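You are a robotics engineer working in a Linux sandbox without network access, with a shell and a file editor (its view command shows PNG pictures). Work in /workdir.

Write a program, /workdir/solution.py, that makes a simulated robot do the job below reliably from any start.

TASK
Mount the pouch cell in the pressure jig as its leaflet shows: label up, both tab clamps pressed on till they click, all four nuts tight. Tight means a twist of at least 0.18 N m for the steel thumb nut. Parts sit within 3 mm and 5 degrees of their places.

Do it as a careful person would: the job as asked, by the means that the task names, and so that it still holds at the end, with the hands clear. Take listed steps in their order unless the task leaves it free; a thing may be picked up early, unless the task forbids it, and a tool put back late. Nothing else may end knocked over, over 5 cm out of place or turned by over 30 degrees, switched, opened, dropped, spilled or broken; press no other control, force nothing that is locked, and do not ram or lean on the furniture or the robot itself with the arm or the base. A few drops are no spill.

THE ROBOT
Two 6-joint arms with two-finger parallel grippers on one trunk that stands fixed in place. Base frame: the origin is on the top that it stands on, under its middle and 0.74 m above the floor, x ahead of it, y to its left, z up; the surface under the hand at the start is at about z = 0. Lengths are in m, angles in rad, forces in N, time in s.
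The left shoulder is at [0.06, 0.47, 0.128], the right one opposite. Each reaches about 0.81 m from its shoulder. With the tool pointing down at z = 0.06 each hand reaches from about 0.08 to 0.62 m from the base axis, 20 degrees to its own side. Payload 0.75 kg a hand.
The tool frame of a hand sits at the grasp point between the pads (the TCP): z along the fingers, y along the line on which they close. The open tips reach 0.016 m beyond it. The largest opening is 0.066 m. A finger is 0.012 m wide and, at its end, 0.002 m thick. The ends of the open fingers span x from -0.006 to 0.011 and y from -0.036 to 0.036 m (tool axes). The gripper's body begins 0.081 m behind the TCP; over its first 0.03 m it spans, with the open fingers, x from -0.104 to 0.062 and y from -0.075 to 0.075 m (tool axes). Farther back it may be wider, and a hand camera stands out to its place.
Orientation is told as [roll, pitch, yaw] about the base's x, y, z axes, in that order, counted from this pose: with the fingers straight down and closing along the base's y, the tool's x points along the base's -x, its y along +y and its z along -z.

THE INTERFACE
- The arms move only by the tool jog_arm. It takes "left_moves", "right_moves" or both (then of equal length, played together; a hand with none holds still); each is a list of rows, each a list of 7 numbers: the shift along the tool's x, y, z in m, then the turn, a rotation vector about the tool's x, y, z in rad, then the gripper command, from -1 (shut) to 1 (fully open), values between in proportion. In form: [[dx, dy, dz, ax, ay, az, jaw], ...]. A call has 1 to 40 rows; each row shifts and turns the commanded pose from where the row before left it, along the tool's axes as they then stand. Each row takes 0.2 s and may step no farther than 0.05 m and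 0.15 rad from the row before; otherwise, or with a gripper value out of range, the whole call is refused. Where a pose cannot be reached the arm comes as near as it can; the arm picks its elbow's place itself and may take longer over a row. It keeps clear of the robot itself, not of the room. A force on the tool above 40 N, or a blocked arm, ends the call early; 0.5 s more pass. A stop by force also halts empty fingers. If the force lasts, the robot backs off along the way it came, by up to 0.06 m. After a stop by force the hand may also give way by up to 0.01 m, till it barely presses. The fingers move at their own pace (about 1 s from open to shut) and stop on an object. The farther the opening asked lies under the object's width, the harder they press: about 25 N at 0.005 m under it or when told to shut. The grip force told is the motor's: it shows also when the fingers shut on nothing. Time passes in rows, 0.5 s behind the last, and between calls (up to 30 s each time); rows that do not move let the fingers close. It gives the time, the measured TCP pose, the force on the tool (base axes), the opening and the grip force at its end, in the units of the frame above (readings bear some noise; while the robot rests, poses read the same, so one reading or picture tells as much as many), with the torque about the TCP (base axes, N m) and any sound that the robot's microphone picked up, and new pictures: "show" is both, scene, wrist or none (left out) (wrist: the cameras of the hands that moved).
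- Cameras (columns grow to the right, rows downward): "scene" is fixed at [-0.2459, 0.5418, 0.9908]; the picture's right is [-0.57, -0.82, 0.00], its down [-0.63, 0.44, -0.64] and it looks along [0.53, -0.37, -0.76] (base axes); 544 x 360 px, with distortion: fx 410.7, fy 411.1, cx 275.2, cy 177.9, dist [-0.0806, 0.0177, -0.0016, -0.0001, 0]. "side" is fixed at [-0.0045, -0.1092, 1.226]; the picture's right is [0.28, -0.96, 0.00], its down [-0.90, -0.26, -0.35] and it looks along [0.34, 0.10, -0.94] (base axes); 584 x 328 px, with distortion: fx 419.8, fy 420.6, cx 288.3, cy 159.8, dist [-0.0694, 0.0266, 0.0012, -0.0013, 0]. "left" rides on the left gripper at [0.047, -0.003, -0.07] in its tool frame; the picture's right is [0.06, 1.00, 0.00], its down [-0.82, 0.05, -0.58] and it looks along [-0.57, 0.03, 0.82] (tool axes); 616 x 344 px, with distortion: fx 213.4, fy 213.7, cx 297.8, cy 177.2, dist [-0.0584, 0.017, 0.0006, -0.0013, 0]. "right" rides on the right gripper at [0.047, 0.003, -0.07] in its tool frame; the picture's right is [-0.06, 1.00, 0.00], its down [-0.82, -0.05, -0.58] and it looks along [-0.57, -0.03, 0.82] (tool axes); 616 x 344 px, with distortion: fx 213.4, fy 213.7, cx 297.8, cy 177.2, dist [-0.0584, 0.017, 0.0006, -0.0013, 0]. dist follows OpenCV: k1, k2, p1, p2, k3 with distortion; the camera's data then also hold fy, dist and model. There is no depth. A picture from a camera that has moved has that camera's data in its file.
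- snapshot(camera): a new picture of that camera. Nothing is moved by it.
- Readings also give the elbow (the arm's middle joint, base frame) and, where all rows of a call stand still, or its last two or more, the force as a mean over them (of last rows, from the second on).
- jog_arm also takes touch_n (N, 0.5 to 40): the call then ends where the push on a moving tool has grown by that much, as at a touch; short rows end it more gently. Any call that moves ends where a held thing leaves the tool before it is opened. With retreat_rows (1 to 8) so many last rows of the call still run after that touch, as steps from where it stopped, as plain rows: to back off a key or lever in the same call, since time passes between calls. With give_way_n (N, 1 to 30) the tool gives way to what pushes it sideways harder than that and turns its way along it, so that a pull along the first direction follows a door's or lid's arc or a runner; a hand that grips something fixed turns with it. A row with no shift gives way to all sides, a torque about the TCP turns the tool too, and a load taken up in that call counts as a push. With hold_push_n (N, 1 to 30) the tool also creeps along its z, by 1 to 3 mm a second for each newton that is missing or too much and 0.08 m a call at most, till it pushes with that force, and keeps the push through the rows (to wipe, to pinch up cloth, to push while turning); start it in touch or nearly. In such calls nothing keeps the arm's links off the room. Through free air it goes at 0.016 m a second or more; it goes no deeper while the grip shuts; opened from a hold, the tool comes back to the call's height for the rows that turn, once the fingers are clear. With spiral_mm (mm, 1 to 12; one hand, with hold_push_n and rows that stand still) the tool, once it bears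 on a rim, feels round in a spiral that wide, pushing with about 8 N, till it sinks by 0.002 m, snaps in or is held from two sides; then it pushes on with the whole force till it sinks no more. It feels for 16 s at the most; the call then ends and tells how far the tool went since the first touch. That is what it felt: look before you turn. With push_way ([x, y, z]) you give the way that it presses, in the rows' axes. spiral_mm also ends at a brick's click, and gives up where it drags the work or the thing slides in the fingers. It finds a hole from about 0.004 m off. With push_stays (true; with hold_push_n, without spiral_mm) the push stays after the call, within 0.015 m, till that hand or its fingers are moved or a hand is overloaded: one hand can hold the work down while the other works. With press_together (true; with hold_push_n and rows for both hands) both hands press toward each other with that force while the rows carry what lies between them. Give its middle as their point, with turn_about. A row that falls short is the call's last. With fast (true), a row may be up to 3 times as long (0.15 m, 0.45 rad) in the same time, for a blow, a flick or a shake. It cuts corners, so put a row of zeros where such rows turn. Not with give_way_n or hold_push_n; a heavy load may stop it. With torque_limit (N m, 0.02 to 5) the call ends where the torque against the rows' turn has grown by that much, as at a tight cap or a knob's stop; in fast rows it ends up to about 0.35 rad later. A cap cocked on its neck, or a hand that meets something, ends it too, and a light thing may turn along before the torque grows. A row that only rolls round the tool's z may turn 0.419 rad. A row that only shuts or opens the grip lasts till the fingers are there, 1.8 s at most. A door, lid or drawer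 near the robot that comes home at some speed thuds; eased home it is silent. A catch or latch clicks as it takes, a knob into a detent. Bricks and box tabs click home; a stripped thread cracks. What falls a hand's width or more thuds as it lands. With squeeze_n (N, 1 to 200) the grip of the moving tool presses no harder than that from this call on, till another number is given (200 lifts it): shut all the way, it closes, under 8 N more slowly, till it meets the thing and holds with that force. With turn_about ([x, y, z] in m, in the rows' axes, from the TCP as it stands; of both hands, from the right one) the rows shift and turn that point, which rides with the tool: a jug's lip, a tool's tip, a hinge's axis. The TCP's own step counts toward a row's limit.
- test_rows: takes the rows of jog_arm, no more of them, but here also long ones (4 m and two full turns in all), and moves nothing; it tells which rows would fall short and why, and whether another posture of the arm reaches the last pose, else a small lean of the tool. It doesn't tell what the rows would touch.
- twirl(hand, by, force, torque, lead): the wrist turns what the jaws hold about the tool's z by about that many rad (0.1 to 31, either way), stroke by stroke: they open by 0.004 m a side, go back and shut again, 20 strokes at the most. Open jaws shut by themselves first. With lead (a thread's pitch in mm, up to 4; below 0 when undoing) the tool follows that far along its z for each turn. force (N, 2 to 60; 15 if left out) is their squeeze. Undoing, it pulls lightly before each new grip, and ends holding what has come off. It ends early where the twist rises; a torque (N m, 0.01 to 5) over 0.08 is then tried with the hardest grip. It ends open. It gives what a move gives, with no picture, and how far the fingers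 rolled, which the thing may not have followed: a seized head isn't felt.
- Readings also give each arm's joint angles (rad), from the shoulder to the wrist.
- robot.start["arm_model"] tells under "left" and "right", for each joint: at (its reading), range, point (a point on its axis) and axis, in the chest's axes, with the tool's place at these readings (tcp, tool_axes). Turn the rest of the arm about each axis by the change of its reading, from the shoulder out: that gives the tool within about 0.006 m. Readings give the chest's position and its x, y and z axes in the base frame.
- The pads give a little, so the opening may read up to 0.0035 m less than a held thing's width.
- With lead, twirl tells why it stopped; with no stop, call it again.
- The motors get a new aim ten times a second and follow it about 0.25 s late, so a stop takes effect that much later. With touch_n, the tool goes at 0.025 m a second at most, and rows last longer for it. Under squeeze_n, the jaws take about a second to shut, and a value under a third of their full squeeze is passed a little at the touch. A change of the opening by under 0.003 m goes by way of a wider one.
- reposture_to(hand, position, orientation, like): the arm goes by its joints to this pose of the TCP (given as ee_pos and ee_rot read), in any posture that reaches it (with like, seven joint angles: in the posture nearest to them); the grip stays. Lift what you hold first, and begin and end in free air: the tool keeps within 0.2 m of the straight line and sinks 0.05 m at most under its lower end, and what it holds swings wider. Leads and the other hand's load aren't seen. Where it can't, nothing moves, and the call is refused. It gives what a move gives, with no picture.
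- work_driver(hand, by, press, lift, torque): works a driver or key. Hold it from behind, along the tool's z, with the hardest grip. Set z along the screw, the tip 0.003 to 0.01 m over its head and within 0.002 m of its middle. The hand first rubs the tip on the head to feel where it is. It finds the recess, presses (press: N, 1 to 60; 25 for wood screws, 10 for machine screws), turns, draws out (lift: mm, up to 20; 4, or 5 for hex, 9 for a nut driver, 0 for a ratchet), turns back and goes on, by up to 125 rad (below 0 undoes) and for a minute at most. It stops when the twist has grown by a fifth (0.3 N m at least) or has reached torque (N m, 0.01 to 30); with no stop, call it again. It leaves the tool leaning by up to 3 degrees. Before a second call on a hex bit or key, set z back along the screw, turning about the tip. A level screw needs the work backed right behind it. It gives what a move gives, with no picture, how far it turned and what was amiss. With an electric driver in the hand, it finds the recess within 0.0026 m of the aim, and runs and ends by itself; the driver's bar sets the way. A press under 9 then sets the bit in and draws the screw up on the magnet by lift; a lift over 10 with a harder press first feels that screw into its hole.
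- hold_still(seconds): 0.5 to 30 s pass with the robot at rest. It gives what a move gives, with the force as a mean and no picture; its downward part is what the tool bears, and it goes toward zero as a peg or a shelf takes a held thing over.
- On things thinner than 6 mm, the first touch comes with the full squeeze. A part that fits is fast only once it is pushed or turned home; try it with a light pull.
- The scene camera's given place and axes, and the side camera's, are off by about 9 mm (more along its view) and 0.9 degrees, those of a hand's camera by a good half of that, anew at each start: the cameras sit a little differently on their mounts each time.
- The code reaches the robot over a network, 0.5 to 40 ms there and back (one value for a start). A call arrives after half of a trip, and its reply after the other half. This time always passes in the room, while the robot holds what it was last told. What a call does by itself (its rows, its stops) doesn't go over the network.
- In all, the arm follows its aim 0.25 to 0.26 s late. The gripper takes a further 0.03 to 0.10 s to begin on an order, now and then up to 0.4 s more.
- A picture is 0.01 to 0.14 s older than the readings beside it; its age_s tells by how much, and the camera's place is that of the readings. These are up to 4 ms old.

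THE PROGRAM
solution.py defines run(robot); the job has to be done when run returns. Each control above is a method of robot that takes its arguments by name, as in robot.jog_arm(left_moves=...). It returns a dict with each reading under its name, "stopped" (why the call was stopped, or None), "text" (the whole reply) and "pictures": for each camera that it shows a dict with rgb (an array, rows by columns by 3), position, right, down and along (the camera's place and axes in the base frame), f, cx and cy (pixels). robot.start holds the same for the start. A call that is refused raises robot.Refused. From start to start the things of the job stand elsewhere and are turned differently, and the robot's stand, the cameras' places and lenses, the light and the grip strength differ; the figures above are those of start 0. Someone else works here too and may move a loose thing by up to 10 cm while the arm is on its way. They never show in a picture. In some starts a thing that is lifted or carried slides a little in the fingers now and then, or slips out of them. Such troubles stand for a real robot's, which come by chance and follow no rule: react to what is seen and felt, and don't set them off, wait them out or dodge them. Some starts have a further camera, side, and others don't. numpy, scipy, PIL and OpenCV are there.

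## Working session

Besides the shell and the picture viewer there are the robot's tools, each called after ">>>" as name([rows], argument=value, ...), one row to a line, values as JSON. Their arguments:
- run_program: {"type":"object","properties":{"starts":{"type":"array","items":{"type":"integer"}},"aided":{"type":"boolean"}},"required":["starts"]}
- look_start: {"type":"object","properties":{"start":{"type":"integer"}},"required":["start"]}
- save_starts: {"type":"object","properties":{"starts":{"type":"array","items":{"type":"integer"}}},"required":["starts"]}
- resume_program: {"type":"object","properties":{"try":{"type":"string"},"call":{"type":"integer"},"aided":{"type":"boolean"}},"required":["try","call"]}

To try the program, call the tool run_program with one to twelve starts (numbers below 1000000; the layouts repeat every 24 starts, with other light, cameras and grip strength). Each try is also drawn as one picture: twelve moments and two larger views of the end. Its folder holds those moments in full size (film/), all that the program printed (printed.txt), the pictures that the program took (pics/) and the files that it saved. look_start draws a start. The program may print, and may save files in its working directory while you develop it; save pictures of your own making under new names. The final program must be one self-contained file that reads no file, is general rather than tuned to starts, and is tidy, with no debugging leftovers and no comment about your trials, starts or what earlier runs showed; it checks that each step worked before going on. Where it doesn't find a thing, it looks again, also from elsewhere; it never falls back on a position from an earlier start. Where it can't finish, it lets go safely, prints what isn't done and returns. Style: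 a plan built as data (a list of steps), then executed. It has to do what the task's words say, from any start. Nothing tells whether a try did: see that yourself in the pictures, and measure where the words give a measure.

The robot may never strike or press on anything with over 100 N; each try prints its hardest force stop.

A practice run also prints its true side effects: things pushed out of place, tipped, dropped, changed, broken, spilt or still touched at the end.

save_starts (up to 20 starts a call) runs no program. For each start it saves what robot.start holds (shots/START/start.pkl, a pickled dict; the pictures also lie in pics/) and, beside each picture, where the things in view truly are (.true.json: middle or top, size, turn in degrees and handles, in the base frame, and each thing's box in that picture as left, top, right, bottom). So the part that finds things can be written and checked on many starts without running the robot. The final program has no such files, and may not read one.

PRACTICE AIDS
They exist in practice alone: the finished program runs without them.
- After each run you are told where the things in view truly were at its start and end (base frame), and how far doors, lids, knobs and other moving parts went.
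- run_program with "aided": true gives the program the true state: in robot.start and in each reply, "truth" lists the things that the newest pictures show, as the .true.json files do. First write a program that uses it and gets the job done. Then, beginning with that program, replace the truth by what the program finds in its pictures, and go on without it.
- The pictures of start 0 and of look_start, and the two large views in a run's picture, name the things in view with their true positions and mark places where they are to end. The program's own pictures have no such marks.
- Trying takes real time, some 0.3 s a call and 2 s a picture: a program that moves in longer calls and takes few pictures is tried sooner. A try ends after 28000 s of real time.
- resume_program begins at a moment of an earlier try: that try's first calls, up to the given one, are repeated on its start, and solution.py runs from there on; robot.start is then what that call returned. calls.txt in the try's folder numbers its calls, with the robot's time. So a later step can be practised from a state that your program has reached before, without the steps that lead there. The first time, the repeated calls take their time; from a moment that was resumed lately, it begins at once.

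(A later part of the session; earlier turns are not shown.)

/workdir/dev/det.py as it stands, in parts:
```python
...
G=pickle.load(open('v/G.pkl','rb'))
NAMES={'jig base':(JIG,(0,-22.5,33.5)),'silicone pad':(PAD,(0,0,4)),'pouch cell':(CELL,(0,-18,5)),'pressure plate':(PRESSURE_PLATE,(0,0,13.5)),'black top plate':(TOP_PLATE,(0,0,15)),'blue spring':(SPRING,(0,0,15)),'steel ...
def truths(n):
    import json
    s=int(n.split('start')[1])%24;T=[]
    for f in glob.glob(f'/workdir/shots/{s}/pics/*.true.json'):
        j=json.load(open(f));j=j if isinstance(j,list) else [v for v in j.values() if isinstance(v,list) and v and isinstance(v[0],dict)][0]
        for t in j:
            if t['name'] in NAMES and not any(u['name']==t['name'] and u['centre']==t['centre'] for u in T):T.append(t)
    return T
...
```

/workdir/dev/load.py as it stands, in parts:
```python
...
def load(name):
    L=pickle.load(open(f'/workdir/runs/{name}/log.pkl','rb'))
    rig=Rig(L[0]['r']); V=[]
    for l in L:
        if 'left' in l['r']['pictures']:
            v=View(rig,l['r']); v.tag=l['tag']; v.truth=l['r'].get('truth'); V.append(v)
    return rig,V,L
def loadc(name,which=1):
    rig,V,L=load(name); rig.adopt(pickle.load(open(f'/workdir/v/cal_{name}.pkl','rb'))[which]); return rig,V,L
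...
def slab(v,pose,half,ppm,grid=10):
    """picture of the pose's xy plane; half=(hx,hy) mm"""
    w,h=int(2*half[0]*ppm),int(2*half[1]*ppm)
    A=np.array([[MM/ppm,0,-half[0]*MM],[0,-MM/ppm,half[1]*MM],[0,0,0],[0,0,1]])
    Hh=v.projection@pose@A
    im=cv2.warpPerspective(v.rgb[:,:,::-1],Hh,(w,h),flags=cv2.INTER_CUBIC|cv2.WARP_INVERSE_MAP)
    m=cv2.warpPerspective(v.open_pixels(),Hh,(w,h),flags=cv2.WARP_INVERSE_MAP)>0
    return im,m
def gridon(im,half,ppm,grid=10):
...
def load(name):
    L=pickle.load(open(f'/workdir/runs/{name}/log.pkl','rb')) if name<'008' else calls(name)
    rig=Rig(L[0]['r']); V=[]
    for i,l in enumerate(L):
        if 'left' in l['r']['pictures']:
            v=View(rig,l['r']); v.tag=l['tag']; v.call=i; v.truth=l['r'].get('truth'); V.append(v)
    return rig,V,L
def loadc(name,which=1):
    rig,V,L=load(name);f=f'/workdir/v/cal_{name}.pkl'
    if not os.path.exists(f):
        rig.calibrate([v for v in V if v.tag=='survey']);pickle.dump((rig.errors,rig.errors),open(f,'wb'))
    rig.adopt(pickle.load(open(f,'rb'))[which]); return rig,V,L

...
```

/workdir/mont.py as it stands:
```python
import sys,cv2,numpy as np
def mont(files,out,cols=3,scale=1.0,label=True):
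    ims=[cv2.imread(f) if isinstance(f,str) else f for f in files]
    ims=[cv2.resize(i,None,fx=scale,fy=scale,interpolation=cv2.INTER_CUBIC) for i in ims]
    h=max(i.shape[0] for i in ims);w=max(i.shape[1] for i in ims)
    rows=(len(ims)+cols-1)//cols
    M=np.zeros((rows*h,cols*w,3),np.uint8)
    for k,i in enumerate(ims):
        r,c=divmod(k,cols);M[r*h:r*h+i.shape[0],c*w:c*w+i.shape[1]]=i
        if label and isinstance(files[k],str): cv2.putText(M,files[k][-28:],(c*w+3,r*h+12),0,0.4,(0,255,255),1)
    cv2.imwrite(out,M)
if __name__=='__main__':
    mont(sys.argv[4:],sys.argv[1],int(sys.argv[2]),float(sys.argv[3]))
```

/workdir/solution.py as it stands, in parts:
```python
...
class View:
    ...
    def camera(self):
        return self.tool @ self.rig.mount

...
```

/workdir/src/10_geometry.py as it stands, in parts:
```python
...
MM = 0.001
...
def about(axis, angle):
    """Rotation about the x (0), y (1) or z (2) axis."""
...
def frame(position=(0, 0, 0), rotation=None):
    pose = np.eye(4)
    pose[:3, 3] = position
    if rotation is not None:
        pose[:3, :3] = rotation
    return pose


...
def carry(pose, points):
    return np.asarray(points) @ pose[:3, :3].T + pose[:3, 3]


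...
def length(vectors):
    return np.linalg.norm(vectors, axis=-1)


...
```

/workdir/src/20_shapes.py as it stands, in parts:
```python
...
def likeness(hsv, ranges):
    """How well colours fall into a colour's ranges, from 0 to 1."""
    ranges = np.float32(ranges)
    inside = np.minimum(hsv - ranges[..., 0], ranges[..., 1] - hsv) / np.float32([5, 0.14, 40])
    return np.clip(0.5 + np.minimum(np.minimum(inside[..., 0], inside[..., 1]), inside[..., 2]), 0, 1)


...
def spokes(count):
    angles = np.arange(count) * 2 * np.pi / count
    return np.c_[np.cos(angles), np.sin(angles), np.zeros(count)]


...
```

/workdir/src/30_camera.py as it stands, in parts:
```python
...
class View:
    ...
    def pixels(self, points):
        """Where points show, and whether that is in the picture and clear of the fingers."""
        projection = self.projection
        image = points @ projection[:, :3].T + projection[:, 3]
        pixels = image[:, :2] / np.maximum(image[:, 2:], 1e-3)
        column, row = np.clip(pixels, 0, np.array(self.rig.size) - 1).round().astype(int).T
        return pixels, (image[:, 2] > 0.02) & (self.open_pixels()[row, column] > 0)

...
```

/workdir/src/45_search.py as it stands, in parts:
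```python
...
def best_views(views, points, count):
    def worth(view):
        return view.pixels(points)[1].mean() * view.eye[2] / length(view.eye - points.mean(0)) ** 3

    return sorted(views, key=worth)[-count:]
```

```bash
cd /workdir && cat dev/rec.py dev/load.py dev/det.py build.py
```

```text
# ---- DEV recorder
import pickle, time, traceback
np.set_printoptions(precision=1, suppress=True, linewidth=200)
LOG = []; TAG = ['']; OUT = open('log.txt', 'w'); PK = open('calls.pkl', 'wb'); NCALL=[0]
def log(*a): print(*a, file=OUT, flush=True)
class Rec:
    def __init__(s, robot):
        s._r = robot; s.start = robot.start; s.Refused = robot.Refused; s.last = robot.start
        pickle.dump(dict(tag='start', name='start', kw={}, r=robot.start), PK)
    def __getattr__(s, name):
        def call(**kw):
            r = getattr(s._r, name)(**kw); NCALL[0]+=1
            if 'left_ee_pos' in r: s.last = r
            pickle.dump(dict(tag=TAG[0], name=name, kw=kw, r={**s.last, **r}), PK); PK.flush()
            return r
        return call
SURVEY0=[(-0.05,0.42,0.22,0,-0.2,0),(-0.2,0.22,0.2,-0.3,-0.45,0),(-0.75,0.22,0.22,0,-0.45,0),(-1.3,0.22,0.2,-0.2,-0.4,0),(-1.3,0.42,0.2,0.0,-0.25,0),(-1.1,0.50,0.2,0.0,-0.1,0),(-0.82,0.54,0.2,0,0.08,0),(-0.45,0.46,0.22,0,-0.2,0),(-0.8,0.36,0.3,0,-0.15,0),
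(-1.0,0.5,0.18,1.2,-0.1,-0.25),(-0.7,0.42,0.2,2.7,-0.1,0),(-0.75,0.34,0.17,1.2,-0.2,0.3),(-0.5,0.45,0.18,-1.3,-0.1,0.25),(-0.75,0.42,0.2,-2.2,-0.1,0)]
def survey0(arm):
    TAG[0]='survey';V=[]
    for a,r,z,t,p,ro in SURVEY0:
        arm.swing(pointing_down([.06+r*np.cos(a),.47+r*np.sin(a),z],a+t,p,ro));V.append(arm.look())
    return V
import glob,pickle,sys,time,os
sys.path.insert(0,'/workdir')
for _f in sorted(glob.glob('/workdir/src/*.py')):
    exec(compile(open(_f).read(),_f,'exec'),globals())
from mont import mont
np.set_printoptions(precision=1,suppress=True,linewidth=190)
def load(name):
    L=pickle.load(open(f'/workdir/runs/{name}/log.pkl','rb'))
    rig=Rig(L[0]['r']); V=[]
    for l in L:
        if 'left' in l['r']['pictures']:
            v=View(rig,l['r']); v.tag=l['tag']; v.truth=l['r'].get('truth'); V.append(v)
    return rig,V,L
def loadc(name,which=1):
    rig,V,L=load(name); rig.adopt(pickle.load(open(f'/workdir/v/cal_{name}.pkl','rb'))[which]); return rig,V,L
def tpose(t): return frame(t['centre'],about(2,t['yaw']*DEG))
def slab(v,pose,half,ppm,grid=10):
    """picture of the pose's xy plane; half=(hx,hy) mm"""
    w,h=int(2*half[0]*ppm),int(2*half[1]*ppm)
    A=np.array([[MM/ppm,0,-half[0]*MM],[0,-MM/ppm,half[1]*MM],[0,0,0],[0,0,1]])
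    Hh=v.projection@pose@A
    im=cv2.warpPerspective(v.rgb[:,:,::-1],Hh,(w,h),flags=cv2.INTER_CUBIC|cv2.WARP_INVERSE_MAP)
    m=cv2.warpPerspective(v.open_pixels(),Hh,(w,h),flags=cv2.WARP_INVERSE_MAP)>0
    return im,m
def gridon(im,half,ppm,grid=10):
    im=np.ascontiguousarray(im.astype(np.uint8));o=im.copy()
    for a in range(-200,201,grid):
        x=int(round((a+half[0])*ppm));y=int(round((half[1]-a)*ppm))
        cv2.line(o,(x,0),(x,9999),(0,255,0),1);cv2.line(o,(0,y),(9999,y),(0,255,0),1)
    im=cv2.addWeighted(im,.75,o,.25,0)
    for a in range(-200,201,grid):
        x=int(round((a+half[0])*ppm));y=int(round((half[1]-a)*ppm))
        cv2.putText(im,str(a),(x,10),0,.35,(0,255,255));cv2.putText(im,str(a),(0,y),0,.35,(0,255,255))
    return im
def medslab(V,pose,half,ppm):
    S=[slab(v,pose,half,ppm) for v in V]
    return gridon(sum(i*m[...,None].astype(float) for i,m in S)/np.maximum(sum(m[...,None].astype(float) for i,m in S),1),half,ppm)
def draw(v,items,scale=3,crop=True,blockers=(),size=None):
    im=cv2.resize(v.rgb[:,:,::-1],None,fx=scale,fy=scale,interpolation=cv2.INTER_CUBIC);allp=[]
    for sh,P in items:
        pts=carry(P,sh.outline(carry(inverse(P),v.camera[:3,3])))
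        px,seen=in_sight(v,pts,[*items,*blockers]);allp+=list(px[seen])
        for u in px[seen]: cv2.circle(im,tuple(int(a) for a in np.round(((u+.5)*scale-.5)*16)),12,(0,255,0),-1,cv2.LINE_AA,4)
    if crop and allp:
        a=np.array(allp);c=(a.min(0)+a.max(0))/2;r=(a.max(0)-a.min(0)).max()/2+8
        im=cv2.getRectSubPix(im,(int(2*r*scale),)*2,tuple(c*scale))
    if size: im=cv2.resize(im,(size,size),interpolation=cv2.INTER_AREA)
    return im
def fitdims(make,dims,cases,fixed=(),rounds=(3,2,2,2,2),sd=2.):
    """cases: list of [pose,views]; joint fit of poses and dimensions"""
    keys=[k for k in dims if k not in fixed];dims=dict(dims);n=len(keys)
    for reach in rounds:
        mk=lambda d,v:make(**d,**({'w':v.opening/MM} if 'w' in make.__code__.co_varnames[:make.__code__.co_argcount] else {}))
        A=[];O=[];W=[];cache={}
        for ci,(P,views) in enumerate(cases):
            for v in views:
                key=round(v.opening,4) if 'w' in make.__code__.co_varnames[:make.__code__.co_argcount] else 0
                if key not in cache: cache[key]=(mk(dims,v),[mk({**dims,k:dims[k]+1e-5},v) for k in keys])
                sh,sh2=cache[key]
                s,o,w,seen=find_edges(v,sh,P,[],reach);eye=carry(inverse(P),v.camera[:3,3])
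                a=np.zeros((len(s),n+6*len(cases)));a[:,n+6*ci:n+6*ci+6]=s;o0=sh.outline(eye)
                for j,t in enumerate(sh2): a[:,j]=(((t.outline(eye)-o0)[seen]@P[:3,:3].T)*s[:,:3]).sum(1)/1e-5
                A.append(a);O.append(o);W.append(w)
        A,O,W=map(np.vstack,(A,O,W));x=np.zeros(A.shape[1]);pr=np.diag(np.r_[[sd**-2]*n,([1e4]*3+[100]*3)*len(cases)])
        for width in np.geomspace(reach/2,.5,10):
            sh_=W*np.exp(-.5*((O-(A@x)[:,None])/width)**2);t=sh_.sum(1)+1e-9;B=A.T*t/(t+.2)/(2*width)**2
            x=np.linalg.solve(B@A+pr,B@((sh_*O).sum(1)/t))
        for j,k in enumerate(keys): dims[k]+=x[j]
        for ci,c in enumerate(cases):
            d=x[n+6*ci:n+6*ci+6];c[0]=frame(c[0][:3,3]+d[:3],rot(d[3:])@c[0][:3,:3])
    e=np.sqrt(np.diag(np.linalg.inv(B@A+pr)))
    print(' '.join(f'{k}={dims[k]:.2f}({e[j]:.2f})' for j,k in enumerate(keys)))
    return dims
def calls(name):
    f=open(f'/workdir/runs/{name}/calls.pkl','rb');L=[]
    while True:
        try: L.append(pickle.load(f))
        except Exception: return L
def load(name):
    L=pickle.load(open(f'/workdir/runs/{name}/log.pkl','rb')) if name<'008' else calls(name)
    rig=Rig(L[0]['r']); V=[]
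    for i,l in enumerate(L):
        if 'left' in l['r']['pictures']:
            v=View(rig,l['r']); v.tag=l['tag']; v.call=i; v.truth=l['r'].get('truth'); V.append(v)
    return rig,V,L
def loadc(name,which=1):
    rig,V,L=load(name);f=f'/workdir/v/cal_{name}.pkl'
    if not os.path.exists(f):
        rig.calibrate([v for v in V if v.tag=='survey']);pickle.dump((rig.errors,rig.errors),open(f,'wb'))
    rig.adopt(pickle.load(open(f,'rb'))[which]); return rig,V,L

def loadc(name,which=1):
    rig,V,L=load(name);f=f'/workdir/v/cal_{name}.pkl';S=[v for v in V if v.tag=='survey'];rig.balance(S)
    if not os.path.exists(f):
        calibrate(rig,S,match_features(S));pickle.dump((rig.errors,rig.errors),open(f,'wb'))
    rig.adopt(pickle.load(open(f,'rb'))[which]);[v.place() for v in V]; return rig,V,L
from load import *
G=pickle.load(open('v/G.pkl','rb'))
NAMES={'jig base':(JIG,(0,-22.5,33.5)),'silicone pad':(PAD,(0,0,4)),'pouch cell':(CELL,(0,-18,5)),'pressure plate':(PRESSURE_PLATE,(0,0,13.5)),'black top plate':(TOP_PLATE,(0,0,15)),'blue spring':(SPRING,(0,0,15)),'steel thumb nut':(NUT,(0,0,7)),'red tab clamp':(RED_CLAMP,(0,0,4.5)),'black tab clamp':(BLACK_CLAMP,(0,0,4.5))}
def truths(n):
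    import json
    s=int(n.split('start')[1])%24;T=[]
    for f in glob.glob(f'/workdir/shots/{s}/pics/*.true.json'):
        j=json.load(open(f));j=j if isinstance(j,list) else [v for v in j.values() if isinstance(v,list) and v and isinstance(v[0],dict)][0]
        for t in j:
            if t['name'] in NAMES and not any(u['name']==t['name'] and u['centre']==t['centre'] for u in T):T.append(t)
    return T
def one(n):
    rig,V,L=loadc(n,0);J=[v for v in V if v.tag=='survey'];g=G[n][0];t0=time.time()
    E=Evidence(J,(0,-.18),(.68,.54));t1=time.time();B=Bench();out=[];sc=[];T=truths(n)
    for k in KINDS:
        B.search(k,E,J);got=B.loose(k);rej=[b.score for b in B.last if b not in got and not B.occupied(b.middle)]
        sc.append('%s %d:%.2f/%.2f'%(k.name[:4],len(got),min([b.score for b in got]+[1]),max(rej+[0])))
    for t in T:
        k,o=NAMES[t['name']];c=carry(g,np.array(t['centre']));D=[(length(carry(b.pose,np.array(o)*MM)-c),b) for b in B.loose(k)]
        d,b=min(D,key=lambda x:x[0]) if D else (9,None)
        if b: tilt=np.arccos(b.pose[2,2] if k.period else abs(b.pose[2,2]))/DEG;tt=t['tilt'] if k.period else min(t['tilt'],180-t['tilt']);dy=wrap((np.arctan2(b.pose[1,0],b.pose[0,0])-np.arctan2(g[1,0],g[0,0])-t['yaw']*DEG)*2*np.pi/k.period)*k.period/2/np.pi/DEG if k.period and tt<60 else 0
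        if d>.0045 or abs(tilt-tt)>7 or abs(dy)>6: out.append('   BAD %s %s T%d d=%.0f'%(t['name'],t['centre'],t['tilt'],d*1000)+(' tilt %.0f dyaw %.0f sc %.2f'%(tilt,dy,b.score) if b else ''))
    pickle.dump([(b.kind.name,b.pose) for b in B.bodies],open(f'v/det_{n}.pkl','wb'))
    print(n[9:],'%.0f+%.0fs'%(t1-t0,time.time()-t1),' '.join(sc),*['\n'+o for o in out],flush=True)
if __name__=='__main__':
    import multiprocessing as mp
    N=[n for n in G if n>'007' and (len(sys.argv)<2 or n[9:] in sys.argv[1:])]
    with mp.Pool(2) as p: p.map(one,N,1)
"""build.py [extra files]: concatenates src/*.py (+ extras) into solution.py"""
import sys,glob
open('solution.py','w').write(''.join(open(f).read() for f in sorted(glob.glob('src/*.py'))+sys.argv[1:]))
```

View /workdir/start0/pics/000_left.png

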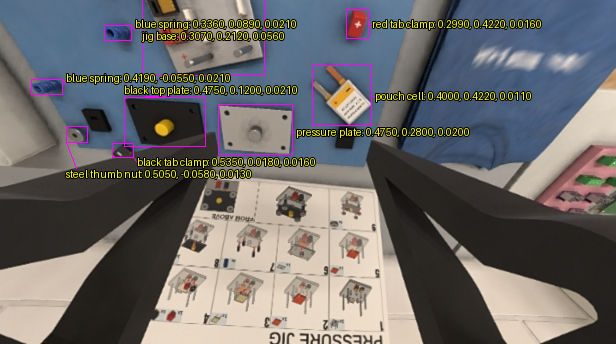

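```bash
cd /workdir && cat mont.py dev/gauge.py; ls runs | tr '\n' ' '; python -c "
import json
j=json.load(open('shots/0/pics/'+[f for f in __import__('os').listdir('shots/0/pics') if 'side.true' in f or 'scene.true' in f][0]))
print(json.dumps(j)[:3500])"; du -sh runs; df -h . | tail -1
```

```text
import sys,cv2,numpy as np
def mont(files,out,cols=3,scale=1.0,label=True):
    ims=[cv2.imread(f) if isinstance(f,str) else f for f in files]
    ims=[cv2.resize(i,None,fx=scale,fy=scale,interpolation=cv2.INTER_CUBIC) for i in ims]
    h=max(i.shape[0] for i in ims);w=max(i.shape[1] for i in ims)
    rows=(len(ims)+cols-1)//cols
    M=np.zeros((rows*h,cols*w,3),np.uint8)
    for k,i in enumerate(ims):
        r,c=divmod(k,cols);M[r*h:r*h+i.shape[0],c*w:c*w+i.shape[1]]=i
        if label and isinstance(files[k],str): cv2.putText(M,files[k][-28:],(c*w+3,r*h+12),0,0.4,(0,255,255),1)
    cv2.imwrite(out,M)
if __name__=='__main__':
    mont(sys.argv[4:],sys.argv[1],int(sys.argv[2]),float(sys.argv[3]))
from load import *
G={};sh=jig_shape()
for n in sorted(os.listdir('runs')):
    if n[:3] not in('006','007','008'): continue
    rig,V,L=loadc(n,0);J=[v for v in V if v.tag=='survey']
    t=[t for t in L[0]['r']['truth'] if t['name']=='jig base'][0]
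    P=tpose(t);P[2,3]-=0.0335;P=P@frame((0,.0225,0));S=frame(rig.kinematics.shoulder)
    g=lambda a:S@frame((0,0,0),about(2,a))@inverse(S)
    A=sorted(np.arange(-.1,.1,.008),key=lambda a:-edge_support(sh,g(a)@P,J[::2],[]))[:2]
    P2=max([fit(sh,g(a)@P,J,[],doubt_of(5,5,3,3)) for a in A],key=lambda P:edge_support(sh,P,J,[]))
    a=rig.kinematics.bearing(P2[:3,3])-rig.kinematics.bearing(P[:3,3]);G[n]=(shifted(g(a),(P2-g(a)@P)[:3,3]),P2)
    px=np.vstack([v.rgb[v.open_pixels()>0][::7] for v in J]).astype(float)
    mat=np.median(px[(px[:,2]>1.3*px[:,0])&(px[:,1]>1.15*px[:,0])],0)
    tb=np.median(px[(np.ptp(px,axis=1)<.2*px.max(1))&(px.max(1)>90)],0)
    print(n,'%.3f'%a,(P2-g(a)@P)[:3,3]*1000,P2[:2,2]*1000,'%.2f'%edge_support(sh,P2,J,[]),mat,tb,tb/mat*10,flush=True)
pickle.dump(G,open('v/G.pkl','wb'))
003_start0 004_start9 005_start0 005_start17 005_start23 005_start9 006_start0 006_start16 006_start9 007_start1 007_start13 007_start14 007_start16 007_start2 007_start20 007_start21 007_start22 007_start3 007_start4 007_start5 007_start6 008_start24 008_start31 008_start32 008_start33 008_start34 008_start35 008_start36 008_start39 008_start41 008_start42 008_start43 008_start47 009_start0 010_start0 011_start0 012_start0 {"time_s": 0.0, "things": [{"name": "jig base", "centre": [0.307, 0.212, 0.056], "size": [0.13, 0.135, 0.099], "yaw": 14.0, "tilt": 0, "foot_top_z": [0.006, 0.105], "box": [190, 147, 241, 197]}, {"name": "silicone pad", "centre": [0.108, 0.233, 0.004], "size": [0.05, 0.06, 0.008], "yaw": -144.0, "tilt": 0, "foot_top_z": [0.0, 0.008], "box": [177, 225, 202, 249]}, {"name": "silicone pad", "centre": [0.156, 0.364, 0.004], "size": [0.05, 0.06, 0.008], "yaw": -3.0, "tilt": 0, "foot_top_z": [0.0, 0.008], "box": [141, 198, 167, 220]}, {"name": "pouch cell", "centre":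 [0.4, 0.422, 0.011], "size": [0.05, 0.096, 0.01], "yaw": -37.0, "tilt": 0, "foot_top_z": [0.006, 0.016], "box": [151, 116, 179, 146]}, {"name": "pressure plate", "centre": [0.475, 0.28, 0.02], "size": [0.124, 0.084, 0.027], "yaw": -90.0, "tilt": 0, "foot_top_z": [0.006, 0.033], "box": [192, 106, 238, 139]}, {"name": "black top plate", "centre": [0.475, 0.12, 0.021], "size": [0.124, 0.084, 0.03], "yaw": -90.0, "tilt": 0, "foot_top_z": [0.006, 0.036], "box": [240, 118, 286, 151]}, {"name": "blue spring", "centre": [0.336, 0.089, 0.021], "size": [0.016, 0.016, 0.03], "yaw": -14.0, "tilt": 0, "foot_top_z": [0.006, 0.036], "box": [256, 172, 262, 181]}, {"name": "blue spring", "centre": [0.174, 0.188, 0.015], "size": [0.016, 0.016, 0.03], "yaw": -28.0, "tilt": 0, "foot_top_z": [0.0, 0.03], "box": [207, 215, 214, 223]}, {"name": "blue spring", "centre": [0.274, 0.09, 0.021], "size": [0.016, 0.016, 0.03], "yaw": -112.0, "tilt": 0, "foot_top_z": [0.006, 0.036], "box": [250, 192, 256, 199]}, {"name": "blue spring", "centre": [0.419, -0.055, 0.021], "size": [0.016, 0.016, 0.03], "yaw": -92.0, "tilt": 0, "foot_top_z": [0.006, 0.036], "box": [310, 159, 315, 168]}, {"name": "black tab clamp", "centre": [0.535, 0.018, 0.016], "size": [0.019, 0.027, 0.027], "yaw": 38.0, "tilt": 25, "foot_top_z": [-0.002, 0.034], "box": [293, 119, 305, 130]}, {"name": "red tab clamp", "centre": [0.299, 0.422, 0.016], "size": [0.019, 0.027, 0.027], "yaw": -95.0, "tilt": 25, "foot_top_z": [-0.002, 0.034], "box": [148, 153, 158, 164]}, {"name": "steel thumb nut", "centre": [0.071, 0.107, 0.007], "size": [0.028, 0.028, 0.014], "yaw": 79.0, "tilt": 0, "foot_top_z": [0.0, 0.014], "box": [221, 256, 231, 266]}, {"name": "steel thumb nut", "centre": [0.134, 0.13, 0.007], "size": [0.028, 0.028, 0.014], "yaw": 98.0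, "tilt": 0, "foot_top_z": [0.0, 0.014], "box": [220, 232, 230, 242]}, {"name": "steel thumb nut", "centre": [0.117, -0.058, 0.007], "size": [0.028, 0.028, 0.014], "yaw": 43.0, "tilt": 0, "foot_top_z": [0.0, 0.014], "box": [281, 257, 291, 267]}, {"name": "steel thumb nut", "centre": [0.505, -0.058, 0.013], "size": [0.028, 0.028, 0.014], "yaw": 144.0, "tilt": 0, "foot_top_z": [0.006, 0.02], "box": [316, 135, 325, 144]}]}
972M	runs
/dev/vda        252G  2.5G   79G   4% /
```

```bash
cd /workdir && cat > dev/g2.py <<'E'
from det import *
# refit gauge from detections
G2={}
for n in G:
    if n<'007': continue
    g=G[n][0];D=pickle.load(open(f'v/det_{n}.pkl','rb'));T=truths(n);A=[];Bq=[]
    for t in T:
        k,o=NAMES[t['name']];c=carry(g,np.array(t['centre']))
        C=[carry(P,np.array(o)*MM) for nm,P in D if nm==k.name]
        if not C or k is JIG: continue
        b=min(C,key=lambda x:length(x-c))
        if length(b-c)<.014: A.append(t['centre']);Bq.append(b)
    A=np.array(A);Bq=np.array(Bq);w=np.ones(len(A))
    X=np.c_[A[:,:2],np.ones(len(A))]
    for it in range(10):
        M=np.linalg.lstsq(X*w[:,None],(Bq-A)*w[:,None],rcond=None)[0];r=length(X@M-(Bq-A));w=1/(1+(r/.0015)**2)
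    g=np.eye(4);g[:3,0]+=M[0];g[:3,1]+=M[1];g[:3,3]=M[2];G2[n]=(g,G[n][1])
    print(n,len(A),'res %.1f'%(np.median(r)*1e3),'scale',(np.diag(g)[:2]-1)*1e3,'shear %.1f'%((g[0,1]+g[1,0])*1e3),'tilt',g[2,:2]*1e3,'z',carry(g,np.array([[.05,0,0],[.05,.45,0],[.6,-.1,0],[.6,.45,0]]))[:,2]*1e3)
pickle.dump(G2,open('v/G.pkl','wb'))
E
cp v/G.pkl v/G_old.pkl; python dev/g2.py
cat > dev/crop.py <<'E'
from det import *
name=sys.argv[1];ims=[];nv=int(sys.argv[2])
for s in sys.argv[3:]:
    n=[n for n in G if n[9:]==s and n>'007'][0];rig,V,L=loadc(n,0);J=[v for v in V if v.tag=='survey']
    for t in truths(n):
        if name in t['name']:
            c=carry(G[n][0],np.array(t['centre']))
            for v in best_views(J,c+.012*spokes(6),nv)[::-1]:
                p=v.pixels(c[None])[0][0];im=cv2.getRectSubPix(np.clip(v.rgb*rig.gains,0,255).astype(np.uint8)[:,:,::-1].copy(),(50,50),tuple(p))
                im=cv2.resize(im,(125,125),interpolation=cv2.INTER_CUBIC);cv2.putText(im,s,(2,12),0,.4,(0,255,255));ims.append(im)
mont(ims,'v/a.png',12)
E
python dev/crop.py nut 3 24 2 4 13 16 22 3 31
```

```text
007_start1 12 res 0.4 scale [1.2 1.8] shear 0.8 tilt [-0.1 -2.3] z [ 0.4 -0.6  0.6 -0.6]
007_start13 11 res 0.4 scale [1.3 1.3] shear 0.4 tilt [ 2. -3.] z [ 0.8 -0.5  2.2  0.6]
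007_start14 13 res 0.5 scale [0.1 0.2] shear 0.4 tilt [-1.1  2.5] z [-1.6 -0.5 -2.5 -1.1]
007_start16 10 res 0.5 scale [-1.2  1.2] shear -1.0 tilt [ 4.5 -5.3] z [2.4 0.1 5.4 2.5]
007_start2 14 res 0.5 scale [1.  0.9] shear 1.4 tilt [10.5  3.1] z [-0.9  0.5  4.5  6.3]
007_start20 12 res 0.4 scale [1.  1.6] shear -1.2 tilt [-3.8 -0.4] z [ 0.9  0.7 -1.1 -1.4]
007_start21 13 res 0.4 scale [2.7 2. ] shear 0.1 tilt [-0.1 -0.9] z [-0.1 -0.5 -0.1 -0.6]
007_start22 12 res 0.3 scale [-0.4  0.1] shear -2.4 tilt [-4.8  2.6] z [-0.6  0.6 -3.5 -2.1]
007_start3 10 res 0.2 scale [-0.6 -1.3] shear 2.5 tilt [-4.5  4.6] z [ 0.2  2.2 -2.8 -0.2]
007_start4 12 res 0.5 scale [1.5 0.2] shear 0.4 tilt [-8.   1.5] z [-0.7 -0.1 -5.3 -4.5]
007_start5 11 res 0.5 scale [-0.2  0.4] shear -0.6 tilt [-7.7  2.7] z [ 0.3  1.5 -4.2 -2.7]
007_start6 11 res 0.4 scale [-0.5 -0.8] shear 0.6 tilt [-16.2   1.1] z [ 1.   1.5 -8.  -7.4]
008_start24 15 res 0.4 scale [0.4 0.8] shear -0.5 tilt [-1.4 -0.9] z [-0.1 -0.5 -0.8 -1.3]
008_start31 10 res 0.4 scale [-0.5  0.7] shear 0.6 tilt [-7.8 -1. ] z [ 1.4  1.  -2.8 -3.3]
008_start32 13 res 0.4 scale [2.  2.6] shear -3.3 tilt [-5.3 -4. ] z [ 2.9  1.1  0.4 -1.8]
008_start33 14 res 0.5 scale [0.2 1. ] shear 0.0 tilt [ 7.2 -6. ] z [3.1 0.4 7.6 4.3]
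008_start34 12 res 0.2 scale [-0.   2.5] shear 0.3 tilt [11.2  0.4] z [-0.6 -0.4  5.6  5.8]
008_start35 14 res 0.4 scale [1.7 1.1] shear -0.3 tilt [3.6 4.4] z [-0.8  1.2  0.8  3.2]
008_start36 12 res 0.2 scale [3.2 2. ] shear 0.6 tilt [0.7 4.1] z [-3.2 -1.3 -3.2 -0.9]
008_start39 11 res 0.4 scale [1.6 1.6] shear 1.0 tilt [3.2 1.6] z [-1.5 -0.8  0.1  1. ]
008_start41 11 res 0.3 scale [-0.4  0.5] shear -1.7 tilt [5.9 1. ] z [-0.2  0.2  2.9  3.4]
008_start42 14 res 0.5 scale [0.5 0.3] shear 0.3 tilt [ 1.1 -2.3] z [ 0.4 -0.7  1.2 -0.1]
008_start43 14 res 0.5 scale [0.6 2.4] shear -0.4 tilt [-0.8  0.1] z [1.8 1.8 1.3 1.4]
008_start47 13 res 0.4 scale [ 0.2 -0. ] shear 0.8 tilt [-4.8  2.4] z [-0.4  0.7 -3.2 -1.9]
```

View /workdir/v/a.png

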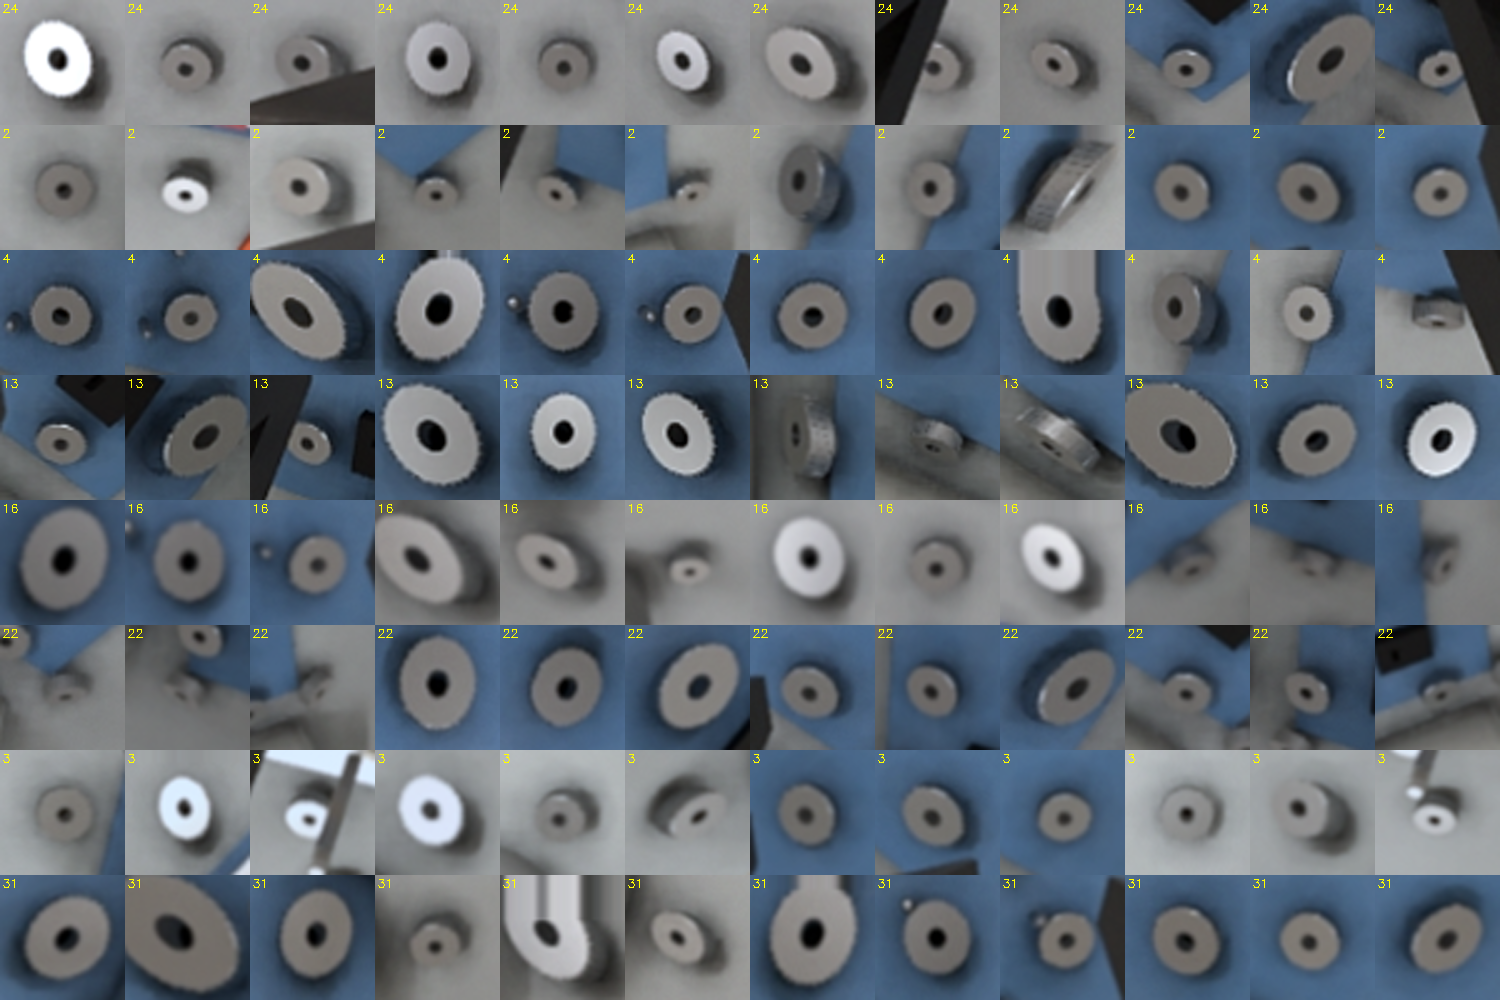

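```bash
cd /workdir && cat > dev/mat.py <<'E'
from det import *
ims=[]
for n in list(G)[::2]:
    rig,V,L=loadc(n,0);J=[v for v in V if v.tag=='survey'];g=G[n][0]
    P=g@frame((.35,.2,.006));half=(380,420);ppm=1
    S=0;W=0
    for v in J:
        im,m=slab(v,P,half,ppm);xs,ys=np.meshgrid(np.arange(760),np.arange(840));pts=np.dstack([xs*MM-.38+.35,.42-ys*MM+.2]);d=length(pts-v.eye[:2]);w=m*(v.eye[2]/(d*d+v.eye[2]**2)**1.5)**3
        S=S+im*w[...,None];W=W+w
    im=np.clip(S/(W[...,None]+1e-9),0,255).astype(np.uint8)
    m=(likeness(rig.hsv(im[:,:,::-1]),COLOURS['mat'])>.5).astype(np.uint8);m=cv2.morphologyEx(m,cv2.MORPH_OPEN,np.ones((7,7)))
    c=max(cv2.findContours(m,cv2.RETR_EXTERNAL,cv2.CHAIN_APPROX_NONE)[0],key=cv2.contourArea);(cx,cy),sz,a=cv2.minAreaRect(c)
    print(n,round(cx-30),round(620-cy),np.sort(sz),round(a,1));ims.append(cv2.resize(im,None,fx=.5,fy=.5,interpolation=cv2.INTER_AREA))
mont(ims,'v/a.png',4)
E
python dev/mat.py
```

```text
007_start1 374 210 [327. 577.] 0.0
007_start14 375 210 [328.6 578.2] 0.1
007_start2 376 210 [330. 577.] 90.0
007_start21 374 210 [327. 576.] 90.0
007_start3 375 210 [328. 579.] 90.0
007_start5 375 210 [330. 577.] 90.0
008_start24 374 210 [328.6 578.7] 0.2
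008_start32 374 210 [329. 576.] 90.0
008_start34 375 210 [328. 578.] 90.0
008_start36 374 210 [327. 578.] 90.0
008_start41 374 210 [329. 578.] 90.0
008_start43 374 210 [329. 576.] 0.0
```

View /workdir/v/a.png

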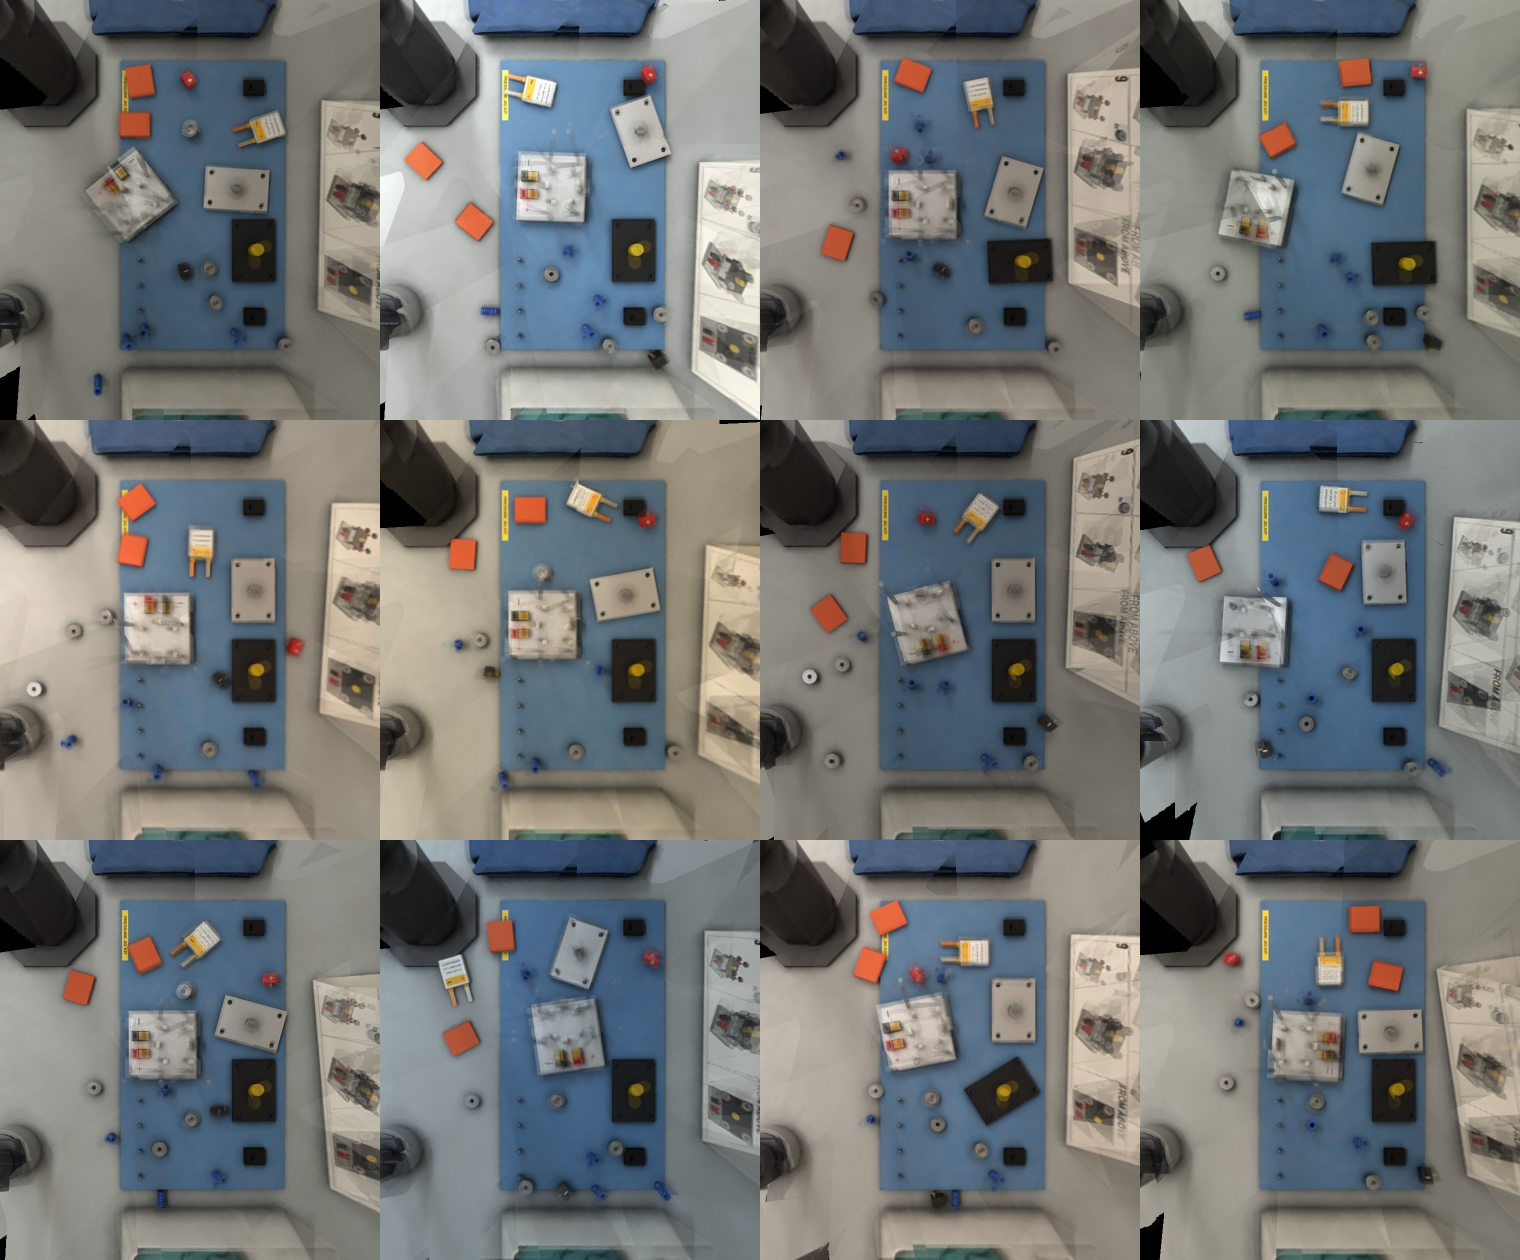

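```bash
cd /workdir && cat > dev/m2.py <<'E'
from det import *
H=[];Pg=[];S={}
for n in G:
    gi=np.linalg.inv(G[n][0])
    for nm,P in pickle.load(open(f'v/det_{n}.pkl','rb')):
        p=carry(gi,P[:3,3])*1000
        if nm=='clamp holder':H.append(p)
        if nm=='peg':Pg.append(p)
H=np.array(H);Pg=np.array(Pg)
for c in [(477,446),(477,-12)]: a=H[length(H[:,:2]-c)<15];print(len(a),np.median(a,0),a.std(0))
for c in [(250,y) for y in (100,50,0,-50)]: a=Pg[length(Pg[:,:2]-c)<10];print(len(a),np.median(a,0) if len(a) else '')
ims=[]
D=[(frame((.475,.445,.016)),(30,30),5),(frame((.475,-.012,.016)),(30,30),5),(frame((.25,.075,.02)),(30,30),5),(frame((.54,.5,.006)),(30,30),5),(frame((.21,-.08,.006)),(30,30),5),
(frame((.3,-.14,.0)),(75,75),2),(frame((.3,-.14,.04)),(75,75),2),(frame((.3,-.14,.07)),(75,75),2),(frame((.25,-.125,.06),about(0,np.pi/2)),(75,75),2),(frame((.08,.45,.005)),(150,150),1)]
A=[[0,0] for d in D]
for n in list(G)[::2]:
    rig,V,L=loadc(n,0)
    for v in V:
        if v.tag!='survey':continue
        for a,(P,h,ppm) in zip(A,D):
            im,m=slab(v,G[n][0]@P,h,ppm);w=m[...,None]*(v.eye[2]/length(v.eye-P[:3,3])**3)**2*((P[:3,3]-v.eye)@v.camera[:3,2]>.05);a[0]=a[0]+im*w;a[1]=a[1]+w
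mont([gridon(a[0]/(a[1]+1e-9),h,ppm,{5:10,2:25,1:50}[ppm]) for a,(P,h,ppm) in zip(A,D)],'v/a.png',5)
E
python dev/m2.py
```

```text
24 [476.  444.8   6. ] [0.6 0.3 1. ]
24 [476.8 -11.8   3.7] [0.5 1.5 1.8]
3 [250.3 100.1   5.2]
4 [250.2  50.3   5.4]
3 [250.1   0.1   6.1]
2 [249.9 -50.    5.5]
```

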